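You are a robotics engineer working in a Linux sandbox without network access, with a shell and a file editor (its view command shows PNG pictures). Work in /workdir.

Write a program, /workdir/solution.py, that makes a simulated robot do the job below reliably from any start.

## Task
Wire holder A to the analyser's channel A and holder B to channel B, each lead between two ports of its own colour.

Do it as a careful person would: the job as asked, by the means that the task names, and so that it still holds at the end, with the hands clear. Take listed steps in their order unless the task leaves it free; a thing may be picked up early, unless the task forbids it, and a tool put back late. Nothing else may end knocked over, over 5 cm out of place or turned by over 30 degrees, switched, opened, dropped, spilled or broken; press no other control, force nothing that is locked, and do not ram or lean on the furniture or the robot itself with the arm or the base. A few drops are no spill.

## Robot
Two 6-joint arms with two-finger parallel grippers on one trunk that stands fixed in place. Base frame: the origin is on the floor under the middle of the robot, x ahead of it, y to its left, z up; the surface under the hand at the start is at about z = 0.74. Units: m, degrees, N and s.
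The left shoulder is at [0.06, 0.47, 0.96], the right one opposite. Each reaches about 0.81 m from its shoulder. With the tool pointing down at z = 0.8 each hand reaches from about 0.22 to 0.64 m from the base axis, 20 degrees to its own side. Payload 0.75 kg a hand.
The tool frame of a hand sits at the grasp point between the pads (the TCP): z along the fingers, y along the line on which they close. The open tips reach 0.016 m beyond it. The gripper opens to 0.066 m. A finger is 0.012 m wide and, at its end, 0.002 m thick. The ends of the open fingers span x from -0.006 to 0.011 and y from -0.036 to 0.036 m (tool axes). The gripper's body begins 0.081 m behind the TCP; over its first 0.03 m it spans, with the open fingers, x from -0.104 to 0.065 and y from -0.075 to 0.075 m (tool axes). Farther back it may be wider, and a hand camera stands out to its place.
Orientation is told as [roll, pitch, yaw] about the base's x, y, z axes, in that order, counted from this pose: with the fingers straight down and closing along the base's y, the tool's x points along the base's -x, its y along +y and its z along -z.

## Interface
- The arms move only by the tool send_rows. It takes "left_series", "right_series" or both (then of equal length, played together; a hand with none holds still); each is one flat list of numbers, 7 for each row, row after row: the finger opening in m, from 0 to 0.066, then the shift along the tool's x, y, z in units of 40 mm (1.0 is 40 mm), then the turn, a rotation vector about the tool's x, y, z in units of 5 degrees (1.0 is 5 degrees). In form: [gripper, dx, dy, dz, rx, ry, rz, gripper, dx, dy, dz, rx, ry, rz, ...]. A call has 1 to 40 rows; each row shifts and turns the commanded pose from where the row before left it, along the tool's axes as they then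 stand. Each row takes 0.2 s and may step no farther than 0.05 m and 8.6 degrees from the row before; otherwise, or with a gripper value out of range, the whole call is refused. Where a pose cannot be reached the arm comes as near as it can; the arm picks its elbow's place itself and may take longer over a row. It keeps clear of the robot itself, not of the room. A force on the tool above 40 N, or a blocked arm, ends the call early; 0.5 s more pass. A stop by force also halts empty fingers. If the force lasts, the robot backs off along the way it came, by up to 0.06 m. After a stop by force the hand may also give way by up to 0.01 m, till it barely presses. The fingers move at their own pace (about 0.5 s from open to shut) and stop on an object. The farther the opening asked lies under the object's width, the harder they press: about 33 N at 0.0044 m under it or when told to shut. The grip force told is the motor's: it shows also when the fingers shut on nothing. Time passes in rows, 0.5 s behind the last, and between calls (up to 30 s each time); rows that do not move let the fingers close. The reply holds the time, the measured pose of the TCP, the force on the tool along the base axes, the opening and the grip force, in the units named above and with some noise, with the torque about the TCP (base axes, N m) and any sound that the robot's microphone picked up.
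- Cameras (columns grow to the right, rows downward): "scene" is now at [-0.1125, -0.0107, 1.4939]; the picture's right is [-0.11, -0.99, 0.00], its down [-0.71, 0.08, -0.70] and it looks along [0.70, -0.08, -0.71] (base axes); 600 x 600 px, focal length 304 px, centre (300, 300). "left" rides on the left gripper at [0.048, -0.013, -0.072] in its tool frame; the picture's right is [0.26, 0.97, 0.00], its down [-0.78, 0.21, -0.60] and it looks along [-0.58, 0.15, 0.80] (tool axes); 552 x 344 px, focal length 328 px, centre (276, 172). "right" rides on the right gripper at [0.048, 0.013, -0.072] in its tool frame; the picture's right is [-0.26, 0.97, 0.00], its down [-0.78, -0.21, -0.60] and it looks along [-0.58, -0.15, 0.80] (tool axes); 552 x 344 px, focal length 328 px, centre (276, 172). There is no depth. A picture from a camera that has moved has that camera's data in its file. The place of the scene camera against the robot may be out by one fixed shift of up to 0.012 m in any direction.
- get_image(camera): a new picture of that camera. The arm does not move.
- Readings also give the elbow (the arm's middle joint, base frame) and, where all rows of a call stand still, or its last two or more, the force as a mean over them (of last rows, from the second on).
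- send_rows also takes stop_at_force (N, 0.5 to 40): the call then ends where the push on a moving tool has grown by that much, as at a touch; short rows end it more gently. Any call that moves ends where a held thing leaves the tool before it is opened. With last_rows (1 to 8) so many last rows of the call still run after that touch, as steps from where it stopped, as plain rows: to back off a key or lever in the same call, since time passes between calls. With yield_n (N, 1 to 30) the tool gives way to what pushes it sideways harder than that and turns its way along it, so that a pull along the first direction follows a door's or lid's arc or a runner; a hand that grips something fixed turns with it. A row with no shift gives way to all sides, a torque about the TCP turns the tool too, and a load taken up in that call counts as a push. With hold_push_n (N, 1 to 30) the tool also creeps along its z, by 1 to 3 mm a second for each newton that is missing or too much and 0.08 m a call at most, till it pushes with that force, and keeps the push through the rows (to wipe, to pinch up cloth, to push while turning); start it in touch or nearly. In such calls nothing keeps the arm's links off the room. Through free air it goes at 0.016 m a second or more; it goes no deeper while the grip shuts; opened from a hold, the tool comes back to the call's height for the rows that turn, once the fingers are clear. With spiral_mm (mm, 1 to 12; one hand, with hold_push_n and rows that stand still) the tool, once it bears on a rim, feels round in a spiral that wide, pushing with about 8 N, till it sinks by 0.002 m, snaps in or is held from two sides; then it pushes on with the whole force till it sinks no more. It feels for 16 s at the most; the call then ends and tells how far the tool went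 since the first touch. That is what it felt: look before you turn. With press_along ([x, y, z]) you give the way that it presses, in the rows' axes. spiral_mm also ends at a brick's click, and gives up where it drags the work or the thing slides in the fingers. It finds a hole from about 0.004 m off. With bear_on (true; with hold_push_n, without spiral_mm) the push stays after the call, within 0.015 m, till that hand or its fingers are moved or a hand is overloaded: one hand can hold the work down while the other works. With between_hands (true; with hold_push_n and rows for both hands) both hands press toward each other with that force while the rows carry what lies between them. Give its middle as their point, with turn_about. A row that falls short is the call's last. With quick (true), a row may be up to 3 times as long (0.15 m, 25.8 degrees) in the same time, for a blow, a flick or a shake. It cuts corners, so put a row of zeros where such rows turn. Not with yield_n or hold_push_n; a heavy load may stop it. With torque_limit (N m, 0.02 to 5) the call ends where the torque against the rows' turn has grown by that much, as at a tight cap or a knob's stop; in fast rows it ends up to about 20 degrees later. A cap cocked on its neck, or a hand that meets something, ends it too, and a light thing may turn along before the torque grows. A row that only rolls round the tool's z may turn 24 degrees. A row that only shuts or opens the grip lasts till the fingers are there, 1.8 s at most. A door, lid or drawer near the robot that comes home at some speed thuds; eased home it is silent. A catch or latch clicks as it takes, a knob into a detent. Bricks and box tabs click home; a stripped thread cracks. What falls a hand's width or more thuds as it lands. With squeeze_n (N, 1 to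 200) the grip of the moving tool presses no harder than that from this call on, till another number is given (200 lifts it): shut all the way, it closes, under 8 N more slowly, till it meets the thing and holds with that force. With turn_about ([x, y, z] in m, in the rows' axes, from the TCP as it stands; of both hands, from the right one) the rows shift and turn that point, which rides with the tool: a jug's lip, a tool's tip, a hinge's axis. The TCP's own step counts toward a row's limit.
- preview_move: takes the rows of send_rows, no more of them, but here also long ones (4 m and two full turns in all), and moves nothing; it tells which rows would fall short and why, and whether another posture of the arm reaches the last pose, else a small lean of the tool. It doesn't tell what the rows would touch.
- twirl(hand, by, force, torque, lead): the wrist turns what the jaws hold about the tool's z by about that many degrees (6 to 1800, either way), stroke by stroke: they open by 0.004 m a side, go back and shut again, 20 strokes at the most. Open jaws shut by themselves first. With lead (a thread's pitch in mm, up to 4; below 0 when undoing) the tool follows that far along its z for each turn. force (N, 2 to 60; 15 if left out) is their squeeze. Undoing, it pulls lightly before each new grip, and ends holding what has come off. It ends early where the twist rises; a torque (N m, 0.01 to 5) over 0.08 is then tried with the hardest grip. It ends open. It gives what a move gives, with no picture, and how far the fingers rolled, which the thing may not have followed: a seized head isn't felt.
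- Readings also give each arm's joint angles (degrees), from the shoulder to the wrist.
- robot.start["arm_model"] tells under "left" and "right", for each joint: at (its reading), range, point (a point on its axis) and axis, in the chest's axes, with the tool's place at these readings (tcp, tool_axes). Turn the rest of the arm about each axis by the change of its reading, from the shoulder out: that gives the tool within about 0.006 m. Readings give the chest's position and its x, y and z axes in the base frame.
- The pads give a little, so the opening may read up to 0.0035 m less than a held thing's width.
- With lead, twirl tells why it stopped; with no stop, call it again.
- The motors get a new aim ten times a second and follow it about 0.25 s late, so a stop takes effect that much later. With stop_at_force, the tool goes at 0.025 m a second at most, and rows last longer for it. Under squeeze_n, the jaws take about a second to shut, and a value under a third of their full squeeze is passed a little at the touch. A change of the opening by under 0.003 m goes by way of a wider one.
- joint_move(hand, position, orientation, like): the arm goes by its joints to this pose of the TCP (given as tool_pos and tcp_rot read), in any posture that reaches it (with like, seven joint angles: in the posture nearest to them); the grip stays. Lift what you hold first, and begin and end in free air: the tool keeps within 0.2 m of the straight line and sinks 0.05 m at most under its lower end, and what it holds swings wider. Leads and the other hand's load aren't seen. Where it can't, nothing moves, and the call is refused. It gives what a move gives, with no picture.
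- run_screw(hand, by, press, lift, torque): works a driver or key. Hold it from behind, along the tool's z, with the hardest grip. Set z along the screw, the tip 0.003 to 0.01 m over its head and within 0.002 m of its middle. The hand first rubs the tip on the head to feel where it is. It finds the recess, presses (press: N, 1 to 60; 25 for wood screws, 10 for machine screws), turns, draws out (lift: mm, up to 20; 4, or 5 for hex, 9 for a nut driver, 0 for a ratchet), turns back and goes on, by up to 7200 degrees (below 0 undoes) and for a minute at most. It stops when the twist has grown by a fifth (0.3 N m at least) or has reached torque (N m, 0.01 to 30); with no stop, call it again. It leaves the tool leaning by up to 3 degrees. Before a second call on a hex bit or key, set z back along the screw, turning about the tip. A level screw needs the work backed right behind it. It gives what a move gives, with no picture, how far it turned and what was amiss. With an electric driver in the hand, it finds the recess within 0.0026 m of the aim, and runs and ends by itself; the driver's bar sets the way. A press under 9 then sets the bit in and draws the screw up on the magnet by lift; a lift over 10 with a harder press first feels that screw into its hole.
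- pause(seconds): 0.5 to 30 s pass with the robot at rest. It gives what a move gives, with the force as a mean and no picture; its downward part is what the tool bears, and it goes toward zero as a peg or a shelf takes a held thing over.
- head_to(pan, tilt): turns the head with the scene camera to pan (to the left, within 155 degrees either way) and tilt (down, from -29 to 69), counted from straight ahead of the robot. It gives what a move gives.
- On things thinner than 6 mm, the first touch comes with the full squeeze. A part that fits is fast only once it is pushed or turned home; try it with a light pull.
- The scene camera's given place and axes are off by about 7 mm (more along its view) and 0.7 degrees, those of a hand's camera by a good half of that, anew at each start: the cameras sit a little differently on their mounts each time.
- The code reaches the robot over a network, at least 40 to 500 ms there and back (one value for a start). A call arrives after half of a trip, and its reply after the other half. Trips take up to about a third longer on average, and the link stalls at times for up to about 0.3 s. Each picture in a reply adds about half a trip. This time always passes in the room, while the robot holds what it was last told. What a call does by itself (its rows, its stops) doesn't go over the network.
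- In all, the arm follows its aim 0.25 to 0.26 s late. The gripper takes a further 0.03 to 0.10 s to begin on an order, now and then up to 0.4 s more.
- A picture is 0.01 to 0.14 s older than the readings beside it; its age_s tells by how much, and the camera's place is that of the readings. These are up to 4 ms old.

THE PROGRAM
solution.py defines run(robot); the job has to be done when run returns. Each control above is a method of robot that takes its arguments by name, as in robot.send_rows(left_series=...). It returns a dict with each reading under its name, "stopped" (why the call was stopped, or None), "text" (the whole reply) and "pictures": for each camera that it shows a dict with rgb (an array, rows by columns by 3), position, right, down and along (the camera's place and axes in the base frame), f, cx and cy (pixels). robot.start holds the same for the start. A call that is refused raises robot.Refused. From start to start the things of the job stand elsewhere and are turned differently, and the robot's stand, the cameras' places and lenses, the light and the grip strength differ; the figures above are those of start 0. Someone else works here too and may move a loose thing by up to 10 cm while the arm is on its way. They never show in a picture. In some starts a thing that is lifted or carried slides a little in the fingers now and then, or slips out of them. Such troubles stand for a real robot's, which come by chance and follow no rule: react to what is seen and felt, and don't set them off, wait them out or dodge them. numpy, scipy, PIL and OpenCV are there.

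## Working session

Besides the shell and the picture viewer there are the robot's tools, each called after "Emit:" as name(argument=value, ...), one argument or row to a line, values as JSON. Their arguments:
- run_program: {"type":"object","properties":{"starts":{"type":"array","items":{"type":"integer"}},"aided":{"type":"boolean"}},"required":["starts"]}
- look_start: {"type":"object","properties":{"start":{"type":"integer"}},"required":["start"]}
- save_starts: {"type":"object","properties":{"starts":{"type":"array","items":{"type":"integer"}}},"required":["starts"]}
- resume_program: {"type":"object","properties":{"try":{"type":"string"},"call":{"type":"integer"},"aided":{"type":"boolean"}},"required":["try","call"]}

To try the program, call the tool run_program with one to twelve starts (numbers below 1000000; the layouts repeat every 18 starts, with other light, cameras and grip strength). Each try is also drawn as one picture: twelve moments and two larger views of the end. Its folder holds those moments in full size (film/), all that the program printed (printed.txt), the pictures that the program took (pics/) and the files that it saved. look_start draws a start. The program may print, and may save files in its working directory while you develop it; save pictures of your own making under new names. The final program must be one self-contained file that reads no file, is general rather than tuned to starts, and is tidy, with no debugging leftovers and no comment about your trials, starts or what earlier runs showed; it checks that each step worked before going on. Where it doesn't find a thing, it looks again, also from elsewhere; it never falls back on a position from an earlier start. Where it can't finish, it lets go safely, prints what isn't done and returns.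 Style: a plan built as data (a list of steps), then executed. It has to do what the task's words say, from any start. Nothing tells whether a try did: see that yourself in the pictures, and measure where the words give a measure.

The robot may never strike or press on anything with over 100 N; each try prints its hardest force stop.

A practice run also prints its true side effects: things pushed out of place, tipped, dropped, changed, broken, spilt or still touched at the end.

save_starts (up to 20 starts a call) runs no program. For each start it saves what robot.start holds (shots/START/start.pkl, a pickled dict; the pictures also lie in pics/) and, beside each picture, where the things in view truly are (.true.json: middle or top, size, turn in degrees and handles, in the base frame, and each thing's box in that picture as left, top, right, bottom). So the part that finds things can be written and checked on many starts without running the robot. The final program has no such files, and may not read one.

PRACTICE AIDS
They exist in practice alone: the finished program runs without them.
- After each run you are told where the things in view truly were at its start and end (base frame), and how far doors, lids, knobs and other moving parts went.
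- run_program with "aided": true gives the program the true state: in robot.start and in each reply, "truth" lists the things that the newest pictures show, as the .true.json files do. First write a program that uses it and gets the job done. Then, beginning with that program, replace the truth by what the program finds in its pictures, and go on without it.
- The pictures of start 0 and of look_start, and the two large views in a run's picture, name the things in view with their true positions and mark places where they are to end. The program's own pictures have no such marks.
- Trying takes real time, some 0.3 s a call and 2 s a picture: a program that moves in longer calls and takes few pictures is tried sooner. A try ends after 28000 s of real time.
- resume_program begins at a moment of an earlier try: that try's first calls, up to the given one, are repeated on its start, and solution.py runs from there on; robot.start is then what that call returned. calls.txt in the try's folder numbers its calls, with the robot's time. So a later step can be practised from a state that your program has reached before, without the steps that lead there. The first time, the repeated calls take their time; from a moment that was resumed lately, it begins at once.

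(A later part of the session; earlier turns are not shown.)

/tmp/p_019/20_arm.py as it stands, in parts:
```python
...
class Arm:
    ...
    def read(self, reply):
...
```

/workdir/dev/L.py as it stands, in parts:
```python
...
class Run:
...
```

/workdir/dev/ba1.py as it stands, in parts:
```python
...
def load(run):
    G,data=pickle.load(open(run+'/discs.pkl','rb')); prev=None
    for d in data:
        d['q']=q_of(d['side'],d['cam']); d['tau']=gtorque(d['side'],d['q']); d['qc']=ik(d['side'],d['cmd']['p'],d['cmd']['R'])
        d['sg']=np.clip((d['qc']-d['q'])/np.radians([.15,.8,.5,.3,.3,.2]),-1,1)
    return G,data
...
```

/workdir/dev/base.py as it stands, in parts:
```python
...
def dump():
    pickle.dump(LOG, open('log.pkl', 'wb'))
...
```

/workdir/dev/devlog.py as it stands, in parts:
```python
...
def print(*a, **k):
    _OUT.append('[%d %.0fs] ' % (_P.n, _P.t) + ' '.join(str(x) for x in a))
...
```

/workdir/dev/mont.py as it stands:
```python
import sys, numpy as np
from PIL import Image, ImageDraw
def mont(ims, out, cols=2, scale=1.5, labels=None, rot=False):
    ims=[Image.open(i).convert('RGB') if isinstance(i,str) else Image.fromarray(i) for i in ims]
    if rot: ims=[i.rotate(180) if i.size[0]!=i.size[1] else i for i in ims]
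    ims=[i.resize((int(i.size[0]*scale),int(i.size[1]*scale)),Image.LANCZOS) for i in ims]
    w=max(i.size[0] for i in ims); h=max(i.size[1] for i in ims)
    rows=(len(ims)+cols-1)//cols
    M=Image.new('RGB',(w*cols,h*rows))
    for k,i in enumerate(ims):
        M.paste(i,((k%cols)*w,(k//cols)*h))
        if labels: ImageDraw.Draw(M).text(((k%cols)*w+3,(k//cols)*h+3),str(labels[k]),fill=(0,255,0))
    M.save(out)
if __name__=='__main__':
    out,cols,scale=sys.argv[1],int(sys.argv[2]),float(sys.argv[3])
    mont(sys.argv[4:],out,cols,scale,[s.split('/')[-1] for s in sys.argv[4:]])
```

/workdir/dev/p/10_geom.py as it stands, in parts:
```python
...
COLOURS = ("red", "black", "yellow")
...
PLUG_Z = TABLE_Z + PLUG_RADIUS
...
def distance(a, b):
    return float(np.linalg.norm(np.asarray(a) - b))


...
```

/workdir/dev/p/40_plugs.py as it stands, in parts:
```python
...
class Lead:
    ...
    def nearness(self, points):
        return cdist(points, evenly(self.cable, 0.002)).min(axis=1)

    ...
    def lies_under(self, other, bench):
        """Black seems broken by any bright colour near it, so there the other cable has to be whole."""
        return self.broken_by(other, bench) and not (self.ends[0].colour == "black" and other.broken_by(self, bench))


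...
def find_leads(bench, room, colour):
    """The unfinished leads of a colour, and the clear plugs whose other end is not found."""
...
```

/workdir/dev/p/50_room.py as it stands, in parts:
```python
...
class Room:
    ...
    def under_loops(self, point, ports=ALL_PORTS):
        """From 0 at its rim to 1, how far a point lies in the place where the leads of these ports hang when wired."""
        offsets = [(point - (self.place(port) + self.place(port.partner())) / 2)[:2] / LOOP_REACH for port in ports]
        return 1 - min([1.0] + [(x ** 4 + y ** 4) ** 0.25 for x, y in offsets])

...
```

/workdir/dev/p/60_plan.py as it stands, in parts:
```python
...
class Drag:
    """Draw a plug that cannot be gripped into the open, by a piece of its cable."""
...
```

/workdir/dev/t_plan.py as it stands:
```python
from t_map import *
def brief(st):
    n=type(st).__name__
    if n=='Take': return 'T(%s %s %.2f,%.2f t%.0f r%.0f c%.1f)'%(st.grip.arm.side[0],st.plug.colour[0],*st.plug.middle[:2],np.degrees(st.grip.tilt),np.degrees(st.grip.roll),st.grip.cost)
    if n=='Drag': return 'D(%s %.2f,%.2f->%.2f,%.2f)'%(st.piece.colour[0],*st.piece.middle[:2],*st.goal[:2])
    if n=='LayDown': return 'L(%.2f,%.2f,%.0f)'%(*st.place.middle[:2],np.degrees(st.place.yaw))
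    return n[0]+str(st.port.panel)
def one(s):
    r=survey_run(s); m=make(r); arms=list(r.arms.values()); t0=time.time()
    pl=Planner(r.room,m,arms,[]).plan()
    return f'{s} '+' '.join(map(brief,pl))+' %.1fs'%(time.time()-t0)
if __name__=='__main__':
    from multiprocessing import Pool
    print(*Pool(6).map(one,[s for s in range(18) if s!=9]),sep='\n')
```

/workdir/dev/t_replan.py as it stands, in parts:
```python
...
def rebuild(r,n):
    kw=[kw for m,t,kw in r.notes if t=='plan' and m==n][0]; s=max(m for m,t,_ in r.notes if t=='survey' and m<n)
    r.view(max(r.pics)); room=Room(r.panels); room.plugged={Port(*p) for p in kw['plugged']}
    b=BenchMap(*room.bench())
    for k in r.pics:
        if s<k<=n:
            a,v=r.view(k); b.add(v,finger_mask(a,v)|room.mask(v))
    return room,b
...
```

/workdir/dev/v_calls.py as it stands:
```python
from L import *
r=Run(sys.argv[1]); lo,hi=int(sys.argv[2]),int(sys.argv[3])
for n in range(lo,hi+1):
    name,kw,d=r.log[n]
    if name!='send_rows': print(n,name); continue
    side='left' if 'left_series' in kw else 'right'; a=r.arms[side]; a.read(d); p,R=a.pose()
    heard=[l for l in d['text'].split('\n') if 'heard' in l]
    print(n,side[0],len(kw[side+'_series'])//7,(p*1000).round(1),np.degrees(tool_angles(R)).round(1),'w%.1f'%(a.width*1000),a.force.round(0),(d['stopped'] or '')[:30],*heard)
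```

View /tmp/a.png

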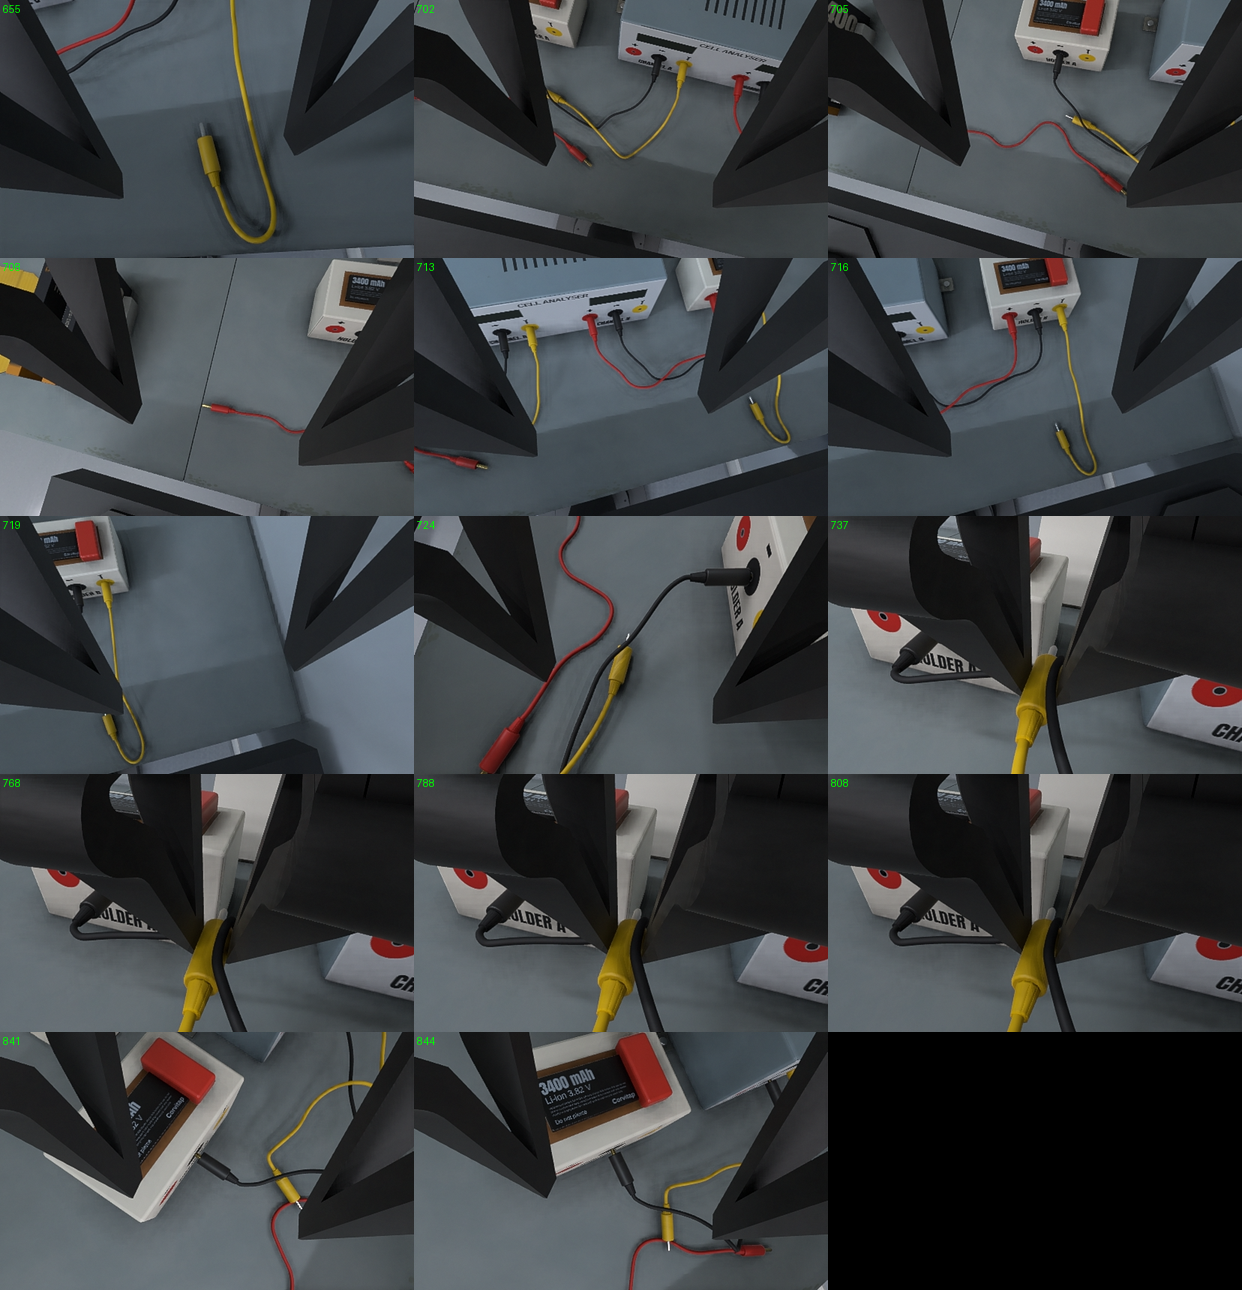

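```bash
cd /workdir/dev; rm -f /tmp/a.png; python3 t_replan.py 022_start404 474 563 618 719 | cut -c1-230; grep "fit \|pinched" /workdir/runs/022_start404/out.txt | awk -F'[][ ]' '$2>700' | cut -c1-120
```

```text
red [('1.16', [[0.29, 0.12], [0.32, 0.42]])] []
black [('1.10', [[0.43, 0.02], [0.41, 0.35]])] []
yellow [('0.95', [[0.49, 0.4], [0.28, 0.2]])] [[0.26, -0.34]]
  2.2+2 T(l b 0.41,0.35 t11 r0 c0.1) S0 T(l b 0.43,0.02 t18 r27 c2.5) S1
  5.0+0 T(r y 0.26,-0.34 t11 r27 c5.0) S2
  4.5+1 T(r y 0.26,-0.34 t-4 r-8 c2.0) L
  3.2+2 T(l b 0.43,0.02 t18 r27 c2.5) S1
  6.0+2 T(l b 0.43,0.02 t11 r27 c2.0) L
  0.3+10 T(l y 0.49,0.40 t11 r0 c0.1) S0 T(l y 0.28,0.20 t18 r-8 c0.3) S1
  1.5+10 T(l y 0.28,0.20 t18 r-8 c0.3) S1
red [('1.16', [[0.32, 0.42], [0.29, 0.12]])] []
black [] []
yellow [('0.79', [[0.28, 0.2], [0.46, 0.3]])] [[0.26, -0.34]]
  3.7+0 T(l y 0.28,0.20 t18 r-8 c0.3) S1
  5.1+0 T(r y 0.26,-0.34 t11 r27 c5.1) S2
  4.3+1 T(r y 0.26,-0.34 t-4 r-8 c1.8) L
  9.8+1 D(y 0.42,0.21->0.28,0.31)
  10.2+1 D(y 0.44,0.22->0.31,0.36)
  10.4+1 D(y 0.39,0.25->0.28,0.19)
  10.4+1 D(y 0.41,0.21->0.30,0.35)
red [('1.19', [[0.32, 0.42], [0.29, 0.12]])] []
black [] []
yellow [('0.85', [1, [0.42, 0.26]])] [[0.26, -0.34]]
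  4.1+1 D(y 0.38,0.16->0.28,0.04)
  4.4+1 D(y 0.39,0.18->0.28,0.06)
  4.4+1 D(y 0.37,0.12->0.28,-0.01)
  5.4+0 T(r y 0.26,-0.34 t11 r27 c5.4) S2
  4.5+1 D(y 0.40,0.20->0.30,0.08)
  4.7+1 T(r y 0.26,-0.34 t-4 r-8 c2.2) L
  4.7+1 D(y 0.38,0.14->0.28,0.03)
red [('1.19', [[0.32, 0.42], [0.29, 0.12]])] []
black [] []
yellow [('0.90', [1, [0.38, 0.18]])] [[0.26, -0.34]]
  -2.3+0 T(l y 0.38,0.18 t18 r0 c0.0) S0
  0.1+1 T(l y 0.38,0.18 t18 r0 c0.0) L
  4.5+0 T(r y 0.26,-0.34 t11 r27 c4.5) S2
  4.4+1 T(r y 0.26,-0.34 t-4 r-8 c1.9) L
  0.1+10 T(l r 0.32,0.42 t18 r0 c0.1) S0 T(l r 0.29,0.12 t18 r0 c0.0) S1
  0.8+10 T(l r 0.29,0.12 t18 r0 c0.0) S1
[733 1055s]    pinched [0.378  0.1853 0.746 ] w0.0109 t18 r0 err [ 0.3 -0.7 -0.1]
[737 1062s]    fit yellow 0.74 along 1.1 across -1.3 side -0.5 pitch -0.1
[768 1093s]    fit yellow 0.81 along -4.4 across -0.4 side 0.1 pitch -1.4
[788 1114s]    fit yellow 0.79 along -0.0 across -0.1 side -0.1 pitch -0.5
[808 1134s]    fit yellow 0.83 along -0.4 across 0.3 side -0.0 pitch -1.4
[854 1196s]    fit black 0.76 along -0.6 across 1.1 side -0.3 pitch -0.8
[859 1203s]    fit black 0.81 along -0.4 across 0.6 side -0.1 pitch -0.3
[925 1301s]    pinched [0.371  0.2063 0.746 ] w0.0109 t11 r-8 err [-0.5  0.1  0.3]
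[929 1312s]    fit yellow 0.55 along 0.5 across -0.7 side 0.0 pitch 1.0
[962 1344s]    fit yellow 0.69 along -6.5 across 0.3 side -0.2 pitch -0.2
[1045 1458s]    pinched [0.384  0.2523 0.746 ] w0.0106 t18 r0 err [0.8 0.2 0. ]
[1090 1521s]    pinched [0.324  0.4173 0.746 ] w0.0104 t18 r0 err [-0.4 -0.3 -0.6]
[1094 1529s]    fit red 0.86 along -0.3 across -1.4 side -0.3 pitch -0.4
[1124 1568s]    pinched [0.294  0.1203 0.746 ] w0.0108 t18 r0 err [-0.3  0.9  0.3]
[1128 1576s]    fit red 0.81 along -0.6 across -0.3 side -0.4 pitch 0.1
[1180 1638s]    pinched [0.305  0.2373 0.746 ] w0.0109 t18 r0 err [-1.6 -0.6 -0.3]
[1184 1645s]    fit black 0.88 along -1.3 across 2.5 side -0.5 pitch -12.5
[1354 1891s]    pinched [ 0.2111 -0.3829  0.746 ] w0.0019 t18 r8 err [3.3 1.5 0.1]
[1397 1954s]    pinched [ 0.282  -0.4407  0.746 ] w0.0107 t18 r8 err [ 0.4 -0.6  0.8]
[1401 1961s]    fit yellow 0.93 along -0.4 across -0.2 side 0.1 pitch 0.2
[1507 2108s]    pinched [0.405  0.1883 0.746 ] w0.0109 t11 r-21 err [-0.3 -1.8  1.7]
[1512 2120s]    fit yellow 0.50 along -9.4 across -1.3 side -0.2 pitch -0.6
[1538 2148s]    fit yellow 0.38 along 6.8 across 0.4 side -0.3 pitch -8.4
[1579 2218s]    pinched [0.349  0.1323 0.746 ] w0.0108 t18 r0 err [0.6 0.7 0. ]
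[1583 2227s]    fit yellow 0.33 along -8.4 across -0.2 side -1.0 pitch 5.4
[1640 2315s]    pinched [0.316  0.1663 0.746 ] w0.0106 t18 r0 err [ 1.6 -3.6  3.3]
[1644 2321s]    fit yellow 0.79 along -0.4 across -1.8 side -0.2 pitch -0.2
[1702 2391s]    pinched [0.406  0.0663 0.746 ] w0.0101 t18 r0 err [ 6.7 -1.   7.3]
[1755 2466s]    pinched [0.405  0.0293 0.746 ] w0.0109 t18 r0 err [ 0.4 -2.4  1.8]
[1795 2524s]    pinched [0.393  0.0663 0.746 ] w0.0106 t18 r8 err [-0.5  0.1  0.7]
[1799 2530s]    fit yellow 0.86 along 1.8 across 0.0 side -0.1 pitch 4.5
[1854 2596s]    pinched [0.318  0.0283 0.746 ] w0.0106 t18 r0 err [-0.6 -0.7 -0.2]
[1858 2602s]    fit black 0.81 along -1.1 across -0.9 side -0.4 pitch -0.8
```

View /tmp/a.png

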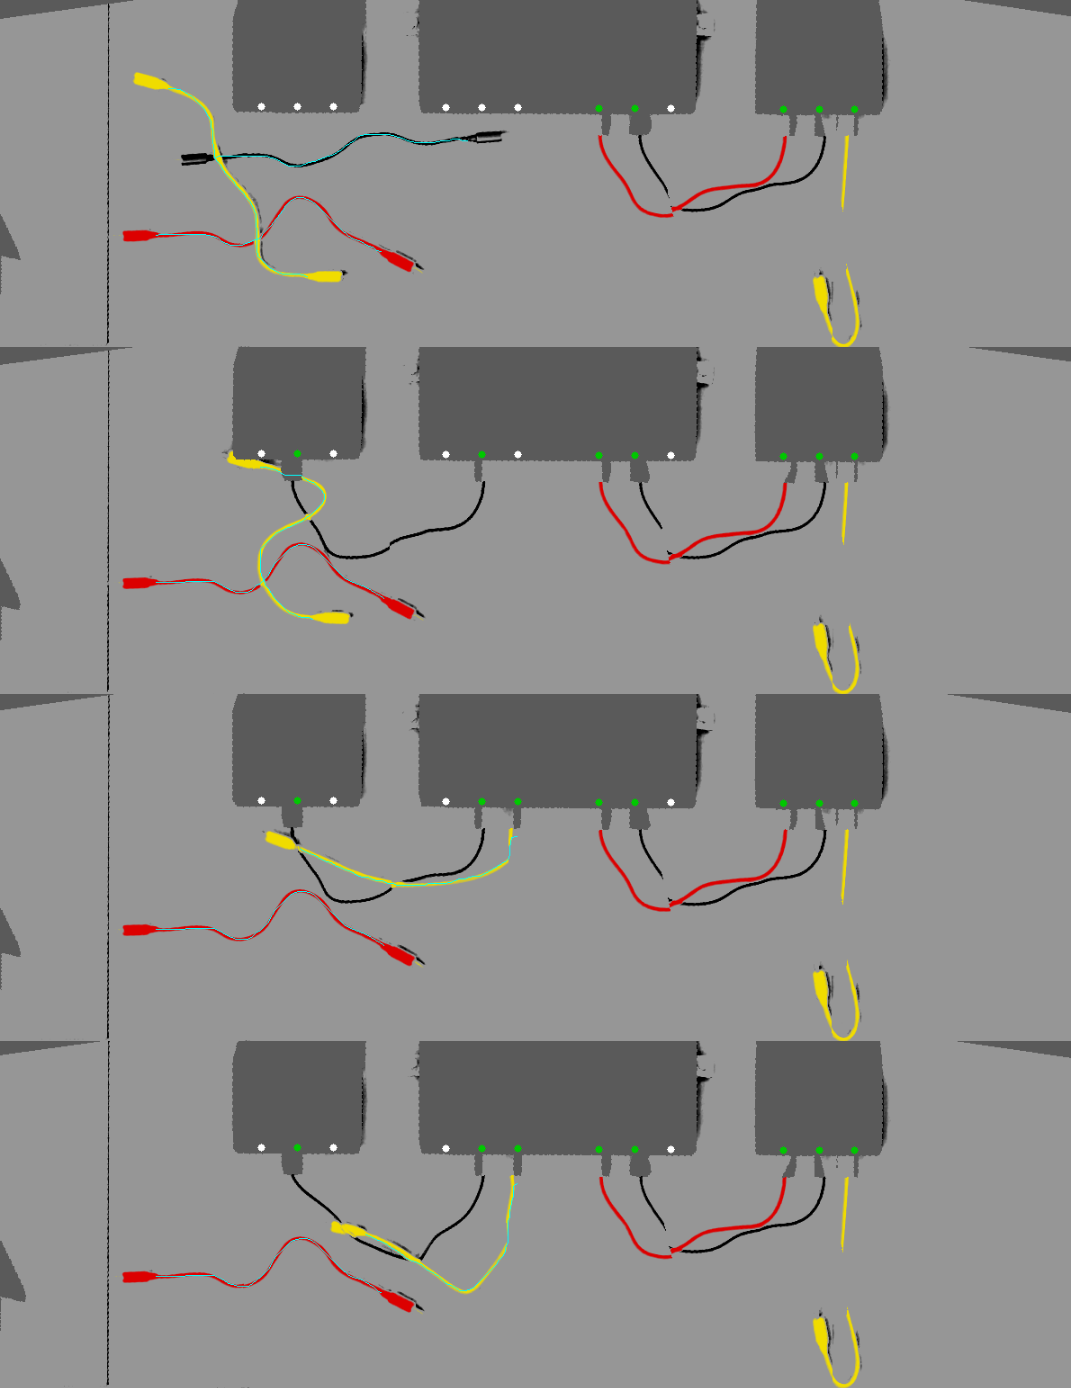

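```bash
cd /workdir/dev; nproc; cat > t_stat.py <<'E'
from L import *
from t_replan import rebuild
import re, multiprocessing as mp
def one(p):
    r=Run(p); txt=open(f'/workdir/runs/{p}/out.txt').read().split('\n'); out=[]
    plans=[(int(l[1:].split()[0]),l) for l in txt if 'PLAN' in l]
    bad=[(int(l[1:].split()[0]),l.split('] ',1)[1].strip()[:60]) for l in txt if ('anew' in l and 'not where' not in l) or 'Drag(' in l and 'PLAN' not in l]
    for k,(n,l) in enumerate(plans):
        m=re.search(r'Take\((\w+) \[\s*(\S+)\s+(\S+)\s*\]',l)
        if not m: continue
        room,b=rebuild(r,n); leads=[x for c in COLOURS for x in find_leads(b,room,c)[0]]
        pt=np.array([float(m.group(2)),float(m.group(3)),PLUG_Z])
        lead=next((x for x in leads if any(isinstance(e,Plug) and e.colour==m.group(1) and distance(e.middle,pt)<0.006 for e in x.ends)),None)
        lifted=[o for o in leads if lead and o is not lead and lead.lies_under(o,b)]
        near=[round(float(o.nearness(pt[None])[0]),3) for o in lifted]
        under=room.under_loops(pt,room.plugged)
        nxt=plans[k+1][0] if k+1<len(plans) else 1e9; nxt2=plans[k+3][0] if k+3<len(plans) else 1e9
        out.append((p,n,'Seat' if 'Seat' in l else 'Lay',near,round(under,2),[x for x in bad if n<x[0]<nxt],[x for x in bad if nxt<=x[0]<nxt2]))
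    return out
if __name__=='__main__':
    ps=sorted(os.path.basename(p) for p in glob.glob('/workdir/runs/02[12]_*')+glob.glob('/workdir/runs/01[789]_*') if os.path.exists(p+'/log.pkl') and 'start221' not in p)
    with mp.Pool(os.cpu_count()) as P: res=[x for o in P.map(one,ps,1) for x in o]
    pickle.dump(res,open('/tmp/stat.pkl','wb')); print(len(ps),len(res))
E
timeout 570 python3 t_stat.py 2>&1 | tail -5
```

```text
2
52 480
```

```bash
cd /workdir/dev; python3 - <<'E'
import pickle
res=pickle.load(open('/tmp/stat.pkl','rb'))
def show(name,sel):
    print(name,len(sel),'own trouble',sum(bool(x[5]) for x in sel),'later',sum(bool(x[6]) for x in sel))
show('plain seat',[x for x in res if x[2]=='Seat' and not x[3] and not x[4]])
show('plain lay',[x for x in res if x[2]=='Lay' and not x[3] and not x[4]])
show('lifted seat',[x for x in res if x[2]=='Seat' and x[3]])
show('lifted lay',[x for x in res if x[2]=='Lay' and x[3]])
show('under',[x for x in res if x[4]])
for x in res:
    if x[3] or x[4]: print(x[0][:3],x[0][9:],x[1],x[2],x[3],x[4],[b[1][15:45] for b in x[5]],len(x[6]))
E
```

```text
plain seat 315 own trouble 9 later 29
plain lay 76 own trouble 0 later 4
lifted seat 36 own trouble 2 later 4
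lifted lay 6 own trouble 1 later 2
under 53 own trouble 16 later 17
017 200 385 Seat [0.129] 0.0 [] 0
017 201 453 Seat [0.155] 0.0 [] 0
017 201 543 Seat [0.167] 0.0 [] 0
017 202 402 Seat [0.087] 0.0 [] 0
017 203 395 Seat [0.059] 0.0 ['the left arm was stopped on it'] 0
017 203 459 Seat [0.135] 0.65 [] 0
017 203 570 Seat [0.118] 0.0 [] 0
017 204 634 Seat [0.185] 0.0 [] 0
017 206 212 Seat [0.235] 0.0 [] 0
017 206 269 Seat [0.011] 0.14 [] 0
017 206 549 Seat [0.049] 0.0 [] 0
017 207 260 Seat [] 0.13 [] 0
017 208 672 Seat [0.141] 0.0 [] 0
017 208 734 Seat [0.08] 0.0 [] 0
017 209 404 Seat [] 0.69 [] 0
018 210 693 Seat [] 0.03 [] 0
018 211 450 Seat [0.116] 0.0 [] 0
018 212 399 Seat [] 0.31 [] 0
018 214 391 Seat [0.043] 0.0 [] 1
018 215 529 Seat [0.095] 0.0 [] 0
018 216 377 Lay [0.063] 0.0 [] 0
018 216 418 Seat [0.217] 0.0 [] 0
018 216 621 Seat [] 0.01 [] 0
018 226 319 Seat [0.102] 0.0 ['the red plug is not free to be'] 0
018 226 344 Seat [0.138] 0.0 [] 0
018 226 402 Seat [0.078] 0.0 [] 0
019 301 488 Seat [0.115] 0.0 [] 0
019 302 439 Lay [] 0.3 [] 0
019 304 581 Seat [] 0.03 [] 0
019 304 635 Seat [] 0.12 [] 2
019 304 658 Seat [] 0.11 [] 3
019 304 731 Lay [] 0.6 ['the yellow plug is not free to'] 2
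019 304 754 Lay [] 0.61 ['the yellow plug is not free to'] 2
019 304 779 Lay [0.012] 0.35 ['the fingers did not get hold o'] 2
019 304 852 Seat [] 0.61 ['the left arm finds no clear wa'] 2
019 304 895 Seat [] 0.59 ['the yellow plug is not free to'] 2
019 304 958 Seat [] 0.19 ['the yellow plug is not free to'] 2
019 304 983 Seat [] 0.19 ['the yellow plug is not free to'] 2
019 304 1008 Seat [] 0.18 ['the yellow plug is not free to'] 1
019 304 1069 Seat [] 0.16 [] 0
019 305 508 Seat [0.035] 0.0 [] 0
019 305 654 Lay [] 0.01 [] 1
019 305 754 Seat [] 0.34 ['the black port of channel A ca'] 0
019 305 803 Seat [] 0.36 [] 0
019 305 859 Seat [] 0.15 [] 0
019 306 422 Seat [] 0.01 [] 0
021 309 460 Seat [0.161] 0.0 [] 0
021 310 419 Seat [0.09] 0.0 [] 0
021 311 417 Seat [0.058] 0.0 [] 1
021 312 254 Seat [] 0.33 [] 0
021 312 402 Lay [0.1] 0.0 [] 3
021 312 583 Seat [] 0.32 [] 0
021 313 202 Lay [0.04] 0.0 [] 0
021 314 500 Seat [0.021] 0.0 [] 1
021 314 642 Seat [] 0.12 ['the yellow plug is not free to'] 1
021 314 706 Seat [] 0.26 [] 0
021 315 332 Lay [] 0.16 [] 0
021 315 382 Seat [0.09] 0.53 [] 0
021 315 437 Seat [0.037] 0.0 [] 0
021 316 329 Seat [] 0.12 [] 0
021 317 432 Seat [] 0.7 [] 0
021 322 343 Seat [0.045] 0.0 [] 0
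021 323 243 Seat [0.094] 0.0 [] 0
022 402 289 Seat [] 0.36 [] 0
022 402 455 Lay [0.102] 0.0 [] 0
022 403 204 Lay [0.04] 0.0 [] 0
022 403 394 Seat [] 0.16 [] 0
022 403 626 Seat [0.095] 0.0 [] 0
022 404 474 Seat [0.023] 0.0 [] 2
022 404 719 Seat [] 0.34 ['the plug does not go into the '] 1
022 404 912 Seat [] 0.28 ['the plug does not go into the '] 0
022 404 1033 Lay [] 0.12 [] 0
022 404 1298 Lay [] 0.56 [] 1
022 404 1494 Seat [] 0.55 ['the yellow plug is not seen to'] 1
022 404 1566 Seat [] 0.21 ['the yellow plug is not seen to'] 1
022 404 1689 Seat [] 0.56 ['the left arm was stopped on it'] 0
022 404 1745 Lay [] 0.46 [] 0
022 404 1784 Seat [0.05] 0.46 [] 0
022 405 337 Lay [] 0.16 [] 0
022 405 390 Seat [0.092] 0.52 [] 0
022 405 453 Seat [0.037] 0.0 [] 0
022 406 331 Seat [] 0.11 ['the black plug is not seen to '] 2
022 406 733 Seat [] 0.48 [] 0
022 410 445 Seat [] 0.3 [] 0
022 414 158 Seat [0.176] 0.0 [] 0
022 414 472 Seat [] 0.01 [] 0
022 414 752 Lay [] 0.49 [] 0
022 414 793 Seat [] 0.15 [] 0
022 415 432 Seat [] 0.49 [] 0
```

```bash
cd /workdir/dev; rm -f /tmp/a.png; python3 t_replan.py 022_start406 331 373 | cut -c1-150 | grep -v "^  [1-9][0-9]" | head -14; cp /tmp/a.png /tmp/a1.png; python3 t_replan.py 022_start414 700 | cut -c1-150 | head -6; cp /tmp/a.png /tmp/a2.png; python3 t_replan.py 022_start405 299 | cut -c1-150 | head -6;  python3 -c "
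from PIL import Image; import numpy as np
ims=[np.array(Image.open(f)) for f in ('/tmp/a1.png','/tmp/a2.png','/tmp/a.png')]
w=min(i.shape[1] for i in ims)
Image.fromarray(np.vstack([i[60:,w//3:w] for i in ims])).save('/tmp/a.png')"; python3 v_calls.py 022_start406 380 385 | cut -c1-110;  python3 v_calls.py 022_start414 709 713 | cut -c1-110; grep -A6 "^\[299" /workdir/runs/022_start405/out.txt | cut -c1-160;  python3 v_calls.py 022_start405 309 320 | cut -c1-110
```

```text
red [('1.10', [[0.42, -0.03], [0.3, 0.27]])] []
black [('1.00', [3, [0.41, -0.23]]), ('1.07', [[0.22, 0.15], [0.27, -0.18]])] []
yellow [('1.05', [[0.4, 0.14], [0.4, -0.18]])] []
  2.7+0 T(r b 0.41,-0.23 t11 r-33 c5.7) S2
  2.3+1 D(b 0.36,-0.34->0.27,-0.43)
  2.4+1 D(b 0.37,-0.39->0.27,-0.44)
  2.6+1 D(b 0.36,-0.37->0.27,-0.43)
  2.8+1 D(b 0.37,-0.41->0.37,-0.57)
  4.0+1 T(r b 0.41,-0.23 t5 r-33 c4.4) L
  4.5+1 T(l y 0.40,0.14 t11 r-8 c0.3) L
red [('1.10', [[0.42, -0.03], [0.3, 0.27]])] []
black [('0.43', [3, [0.44, -0.24]]), ('1.07', [[0.22, 0.15], [0.27, -0.18]])] []
yellow [('1.09', [[0.4, 0.14], [0.4, -0.18]])] []
  3.7+1 D(b 0.37,-0.38->0.28,-0.52)
red [] []
black [('0.87', [2, [0.48, -0.45]])] []
yellow [] []
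  1.9+1 D(b 0.45,-0.40->0.32,-0.33)
  2.1+1 D(b 0.44,-0.38->0.31,-0.29)
  2.3+1 D(b 0.41,-0.31->0.29,-0.22)
red [('1.18', [[0.27, 0.29], [0.29, -0.04]]), ('1.09', [[0.36, -0.33], [0.42, -0.06]])] []
black [('1.00', [3, [0.49, -0.14]]), ('1.13', [[0.47, 0.37], [0.37, 0.05]])] []
yellow [('1.14', [[0.52, 0.34], [0.47, 0.02]])] []
  2.2+1 D(b 0.45,-0.27->0.36,-0.29)
  2.5+1 D(b 0.45,-0.29->0.36,-0.30)
  2.5+1 D(b 0.46,-0.25->0.36,-0.25)
380 r 2 [ 368.8 -382.6  757.3] [96.2 18.  -0.4] w15.9 [2. 0. 4.] 
381 r 1 [ 368.6 -382.6  757.2] [96.2 18.  -0.4] w15.2 [ 5. -2.  7.] 
382 r 6 [ 368.7 -382.6  757.5] [96.1 18.  -0.4] w1.7 [-2.  1. -0.] 
383 r 16 [ 323.1 -472.1  780.9] [94.3 19.3 -2.8] w0.8 [5. 6. 0.] stopped in row 16 (right hand)
384 r 1 [ 326.2 -471.2  781.5] [94.5 19.  -3. ] w1.0 [ 0.  6. -2.] 
385 r 4 [ 331.5 -469.8  783.1] [94.4 18.8 -3.5] w18.9 [ 7.  6. -2.] 
709 r 2 [ 446.4 -391.   757.8] [-48.9  18.4   0.5] w15.9 [-1. -0.  6.] 
710 r 1 [ 446.3 -391.   757.8] [-48.7  18.4   0.4] w15.4 [ 5. -1.  9.] 
711 r 6 [ 448.1 -390.6  759.1] [-48.7  18.5   0.5] w2.1 [-2. -1.  2.] 
712 r 14 [ 365.6 -348.7  779.5] [-48.3  19.7   1.6] w2.0 [-4. -2.  0.] stopped in row 13 (right hand) heard: p
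713 r 1 [ 368.8 -348.1  780.8] [-48.   19.8   1.9] w2.0 [-1. -1. -2.] 
[299 405s] PLAN Drag(black [ 0.454 -0.272] -> [ 0.359 -0.287] r)
[299 405s]   Drag(black [ 0.454 -0.272] -> [ 0.359 -0.287] r)
[310 425s]    pinched [ 0.4544 -0.2716  0.746 ] w0.0021 t11 r0 err [ 0.3  0.8 -0.9]
[337 462s] PLAN Take(black [ 0.46 -0.17] yaw54 s1.05 r t18 r-15 a-6 c1.1) LayDown([ 0.359 -0.163] yaw90)
[337 462s]   Take(black [ 0.46 -0.17] yaw54 s1.05 r t18 r-15 a-6 c1.1)
[351 488s]    pinched [ 0.4604 -0.1697  0.746 ] w0.0106 t18 r-15 err [1.  0.3 0.6]
[352 489s]   LayDown([ 0.359 -0.163] yaw90)
[364 504s]    gaps 3 [None, 0, 0]
309 r 1 [ 454.9 -272.   756.5] [89.6 11.  -0.1] w15.5 [ 7.  3. -2.] 
310 r 6 [ 454.7 -272.   756.8] [89.7 11.  -0. ] w2.1 [-2. -1. -1.] 
311 r 11 [ 380.8 -283.8  783. ] [88.  12.6 -3.5] w1.8 [26.  8. -2.] 
312 r 5 [ 379.  -283.5  781.9] [88.5 12.5 -3.5] w1.3 [26.  7.  2.] 
313 r 5 [ 377.7 -284.5  773. ] [88.5 12.3 -3.1] w1.6 [26.  7.  5.] 
314 r 5 [ 378.6 -284.1  768.4] [88.5 12.3 -3.2] w1.6 [25.  6.  7.] 
315 r 1 [ 384.5 -282.9  770.8] [87.8 12.6 -4.2] w1.6 [ 6.  2. -3.] 
316 r 4 [ 391.5 -282.   773.9] [87.2 13.3 -5.2] w18.6 [ 6.  1. -1.] 
317 r 3 [ 392.2 -289.9  813.4] [86.6 13.5 -5.8] w18.6 [12.  6. -6.] 
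318 joint_move
319 r 23 [ 351.1 -124.9 1053.7] [  0.3 -27.9  -0.1] w65.4 [-11.  -8.  -5.]  heard: pop
320 get_image
```

View /tmp/a.png

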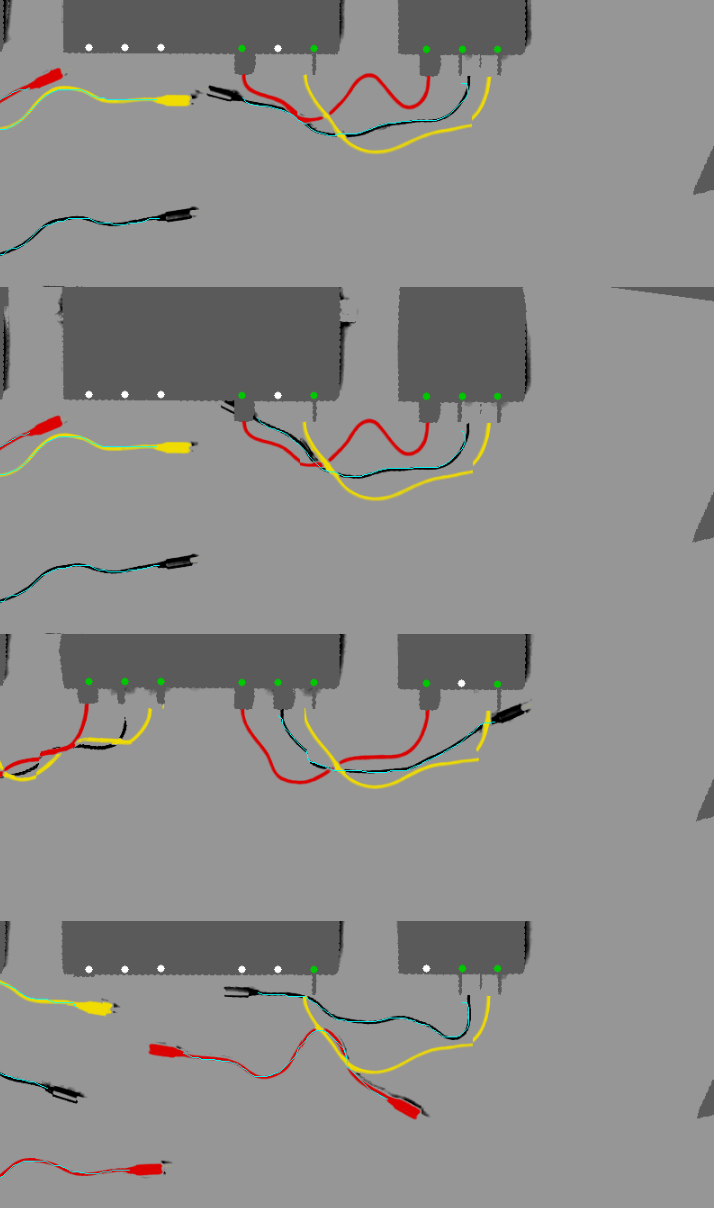

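```bash
cd /workdir/dev; for r in 405 406 414; do echo == $r; grep "PLAN" /workdir/runs/022_start$r/out.txt | sed 's/ s[0-9.]* / /g; s/ a-[0-9]*//g' | cut -c1-170 | head -9; done
```

```text
== 405
[113 161s] PLAN Take(red [ 0.382 -0.385] yaw-96 r t18 r0 c0.0) LayDown([ 0.359 -0.322] yaw-90)
[155 222s] PLAN Take(black [ 0.453 -0.462] yaw-98 r t11 r8 c0.3) Seat(3black)
[210 293s] PLAN Take(yellow [ 0.301 -0.146] yaw88 r t18 r8 c0.2) Seat(2yellow) Take(yellow [ 0.288 -0.473] yaw-92 r t11 r-8 c0.3) Seat(3yellow)
[299 405s] PLAN Drag(black [ 0.454 -0.272] -> [ 0.359 -0.287] r)
[337 462s] PLAN Take(black [ 0.46 -0.17] yaw54 r t18 r-15 c1.1) LayDown([ 0.359 -0.163] yaw90)
[390 534s] PLAN Take(yellow [ 0.45  -0.239] yaw30 r t18 r-8 c2.3) Seat(2yellow)
[453 609s] PLAN Take(black [ 0.357 -0.164] yaw88 r t18 r0 c0.2) Seat(2black)
[508 676s] PLAN Take(red [ 0.42  -0.056] yaw80 r t18 r0 c0.0) Seat(2red) Take(red [ 0.356 -0.33 ] yaw-124 r t18 r0 c0.4) Seat(3red)
[597 785s] PLAN Take(black [0.372 0.049] yaw-106 l t18 r0 c0.0) LayDown([0.342 0.103] yaw-90)
== 406
[104 147s] PLAN Take(red [ 0.336 -0.652] yaw-102 r t11 r-8 c0.7) Seat(3red) Take(red [ 0.404 -0.331] yaw76 r t26 r0 c0.9) Seat(2red)
[190 264s] PLAN Take(black [ 0.382 -0.491] yaw-102 r t11 r8 c1.1) Seat(3black)
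[245 338s] PLAN Take(yellow [ 0.282 -0.273] yaw88 r t18 r8 c0.5) Seat(2yellow) Take(yellow [ 0.273 -0.599] yaw-92 r t11 r-8 c0.6) Seat(3yellow)
[331 450s] PLAN Take(black [ 0.405 -0.226] yaw76 r t11 r-33 c5.7) Seat(2black)
[373 516s] PLAN Drag(black [ 0.366 -0.378] -> [ 0.284 -0.515] r)
[406 570s] PLAN Take(yellow [0.401 0.139] yaw76 l t18 r-8 c0.3) LayDown([0.301 0.088] yaw90)
[444 624s] PLAN Take(red [0.299 0.27 ] yaw112 l t18 r0 c0.0) Seat(0red) Take(red [ 0.422 -0.035] yaw-66 r t18 r15 c0.6) Seat(1red)
[535 739s] PLAN Take(black [0.221 0.146] yaw98 l t11 r15 c0.8) Seat(0black) Take(black [ 0.27 -0.18] yaw-80 r t18 r0 c0.0) Seat(1black)
[620 850s] PLAN Take(yellow [0.299 0.089] yaw88 l t18 r0 c0.0) Seat(0yellow) Take(yellow [ 0.398 -0.177] yaw-92 r t18 r15 c2.3) Seat(1yellow)
== 414
[113 183s] PLAN Take(yellow [ 0.43  -0.006] yaw-86 l t18 r8 c0.2) LayDown([0.289 0.064] yaw-90)
[158 256s] PLAN Take(black [ 0.298 -0.1  ] yaw-104 r t18 r0 c0.1) Seat(1black) Take(black [0.357 0.222] yaw84 l t18 r0 c0.5) Seat(0black)
[245 386s] PLAN Take(yellow [0.405 0.324] yaw100 l t18 r0 c0.0) Seat(0yellow) Take(yellow [0.292 0.055] yaw-142 l t26 r0 c1.4) Seat(1yellow)
[339 528s] PLAN Take(red [0.366 0.388] yaw82 l t18 r0 c0.0) Seat(0red) Take(red [0.325 0.062] yaw-98 l t18 r0 c0.1) Seat(1red)
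[429 659s] PLAN Take(black [ 0.437 -0.218] yaw102 r t26 r-15 c1.5) LayDown([ 0.356 -0.308] yaw90)
[472 730s] PLAN Take(red [ 0.415 -0.086] yaw98 r t18 r0 c0.0) Seat(2red) Take(red [ 0.464 -0.409] yaw-82 r t11 r8 c0.4) Seat(3red)
[560 860s] PLAN Take(yellow [ 0.333 -0.176] yaw90 r t18 r8 c0.2) Seat(2yellow) Take(yellow [ 0.32  -0.501] yaw-94 r t11 r-8 c0.4) Seat(3yellow)
[646 988s] PLAN Take(black [ 0.354 -0.309] yaw92 r t18 r8 c0.2) Seat(2black)
[700 1069s] PLAN Drag(black [ 0.447 -0.395] -> [ 0.322 -0.326] r)
```

```bash
cd /workdir/dev; rm -f /tmp/a*.png; python3 t_replan.py 022_start405 155 210 | cut -c1-130 | grep -v "^[rby]" | awk 'NR<=4 || (NR>=8 && NR<=12)'; cp /tmp/a.png /tmp/a1.png; echo; python3 t_replan.py 022_start406 104 245 | cut -c1-130| grep -v "^[rby]"| awk 'NR<=5 || (NR>=8 && NR<=12)'; cp /tmp/a.png /tmp/a2.png; echo; python3 t_replan.py 022_start414 472 646 | cut -c1-130| grep -v "^[rby]" | awk 'NR<=4 || (NR>=8 && NR<=10)';  python3 -c "
from PIL import Image; import numpy as np
ims=[np.array(Image.open(f)) for f in ('/tmp/a1.png','/tmp/a2.png','/tmp/a.png')]
w=min(i.shape[1] for i in ims); h=min(i.shape[0] for i in ims)
Image.fromarray(np.hstack([cv for cv in [i[:h,w*2//5:w] for i in ims]])).resize((1400,500)).save('/tmp/a.png')"
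```

```text
  3.5+0 T(r b 0.45,-0.46 t11 r8 c0.3) S3
  5.0+0 T(r b 0.49,-0.14 t11 r-33 c4.8) S2 T(r b 0.45,-0.46 t11 r8 c0.3) S3
  4.0+1 T(l b 0.37,0.05 t18 r0 c0.0) L
  4.3+1 T(r r 0.42,-0.06 t18 r0 c0.0) L
  0.4+0 T(r y 0.30,-0.15 t18 r8 c0.2) S2 T(r y 0.29,-0.47 t11 r-8 c0.3) S3
  0.9+0 T(r y 0.29,-0.47 t11 r-8 c0.3) S3
  2.2+1 D(b 0.45,-0.27->0.36,-0.41)
  2.5+1 D(b 0.45,-0.29->0.36,-0.43)
  2.5+1 D(b 0.46,-0.25->0.36,-0.25)

  1.4+0 T(r r 0.34,-0.65 t11 r-8 c0.7) S3 T(r r 0.40,-0.33 t26 r0 c0.9) S2
  2.2+0 T(r r 0.40,-0.33 t26 r0 c0.9) S2
  4.4+1 T(l y 0.40,0.14 t11 r-8 c0.3) L
  4.9+1 T(r r 0.40,-0.33 t26 r0 c0.8) L
  6.6+1 D(b 0.39,-0.45->0.30,-0.37)
  1.1+0 T(r y 0.28,-0.27 t18 r8 c0.5) S2 T(r y 0.27,-0.60 t11 r-8 c0.6) S3
  1.1+0 T(r y 0.27,-0.60 t11 r-8 c0.6) S3 T(r y 0.28,-0.27 t18 r8 c0.5) S2
  2.6+0 T(r b 0.41,-0.22 t11 r-33 c5.6) S2
  2.2+1 D(b 0.36,-0.33->0.27,-0.43)
  2.2+1 D(b 0.36,-0.37->0.27,-0.43)

  0.3+0 T(r r 0.41,-0.09 t18 r0 c0.0) S2 T(r r 0.46,-0.41 t11 r8 c0.4) S3
  4.4+0 T(r r 0.46,-0.41 t11 r8 c0.4) S3
  4.3+1 T(r r 0.46,-0.41 t11 r8 c0.4) L
  7.2+1 T(r b 0.53,-0.52 t-14 r0 c2.7) L
  2.5+0 T(r b 0.35,-0.31 t18 r8 c0.2) S2
  7.2+1 T(r b 0.53,-0.52 t-14 r0 c2.7) L
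  7.7+1 D(b 0.44,-0.46->0.34,-0.49)
```

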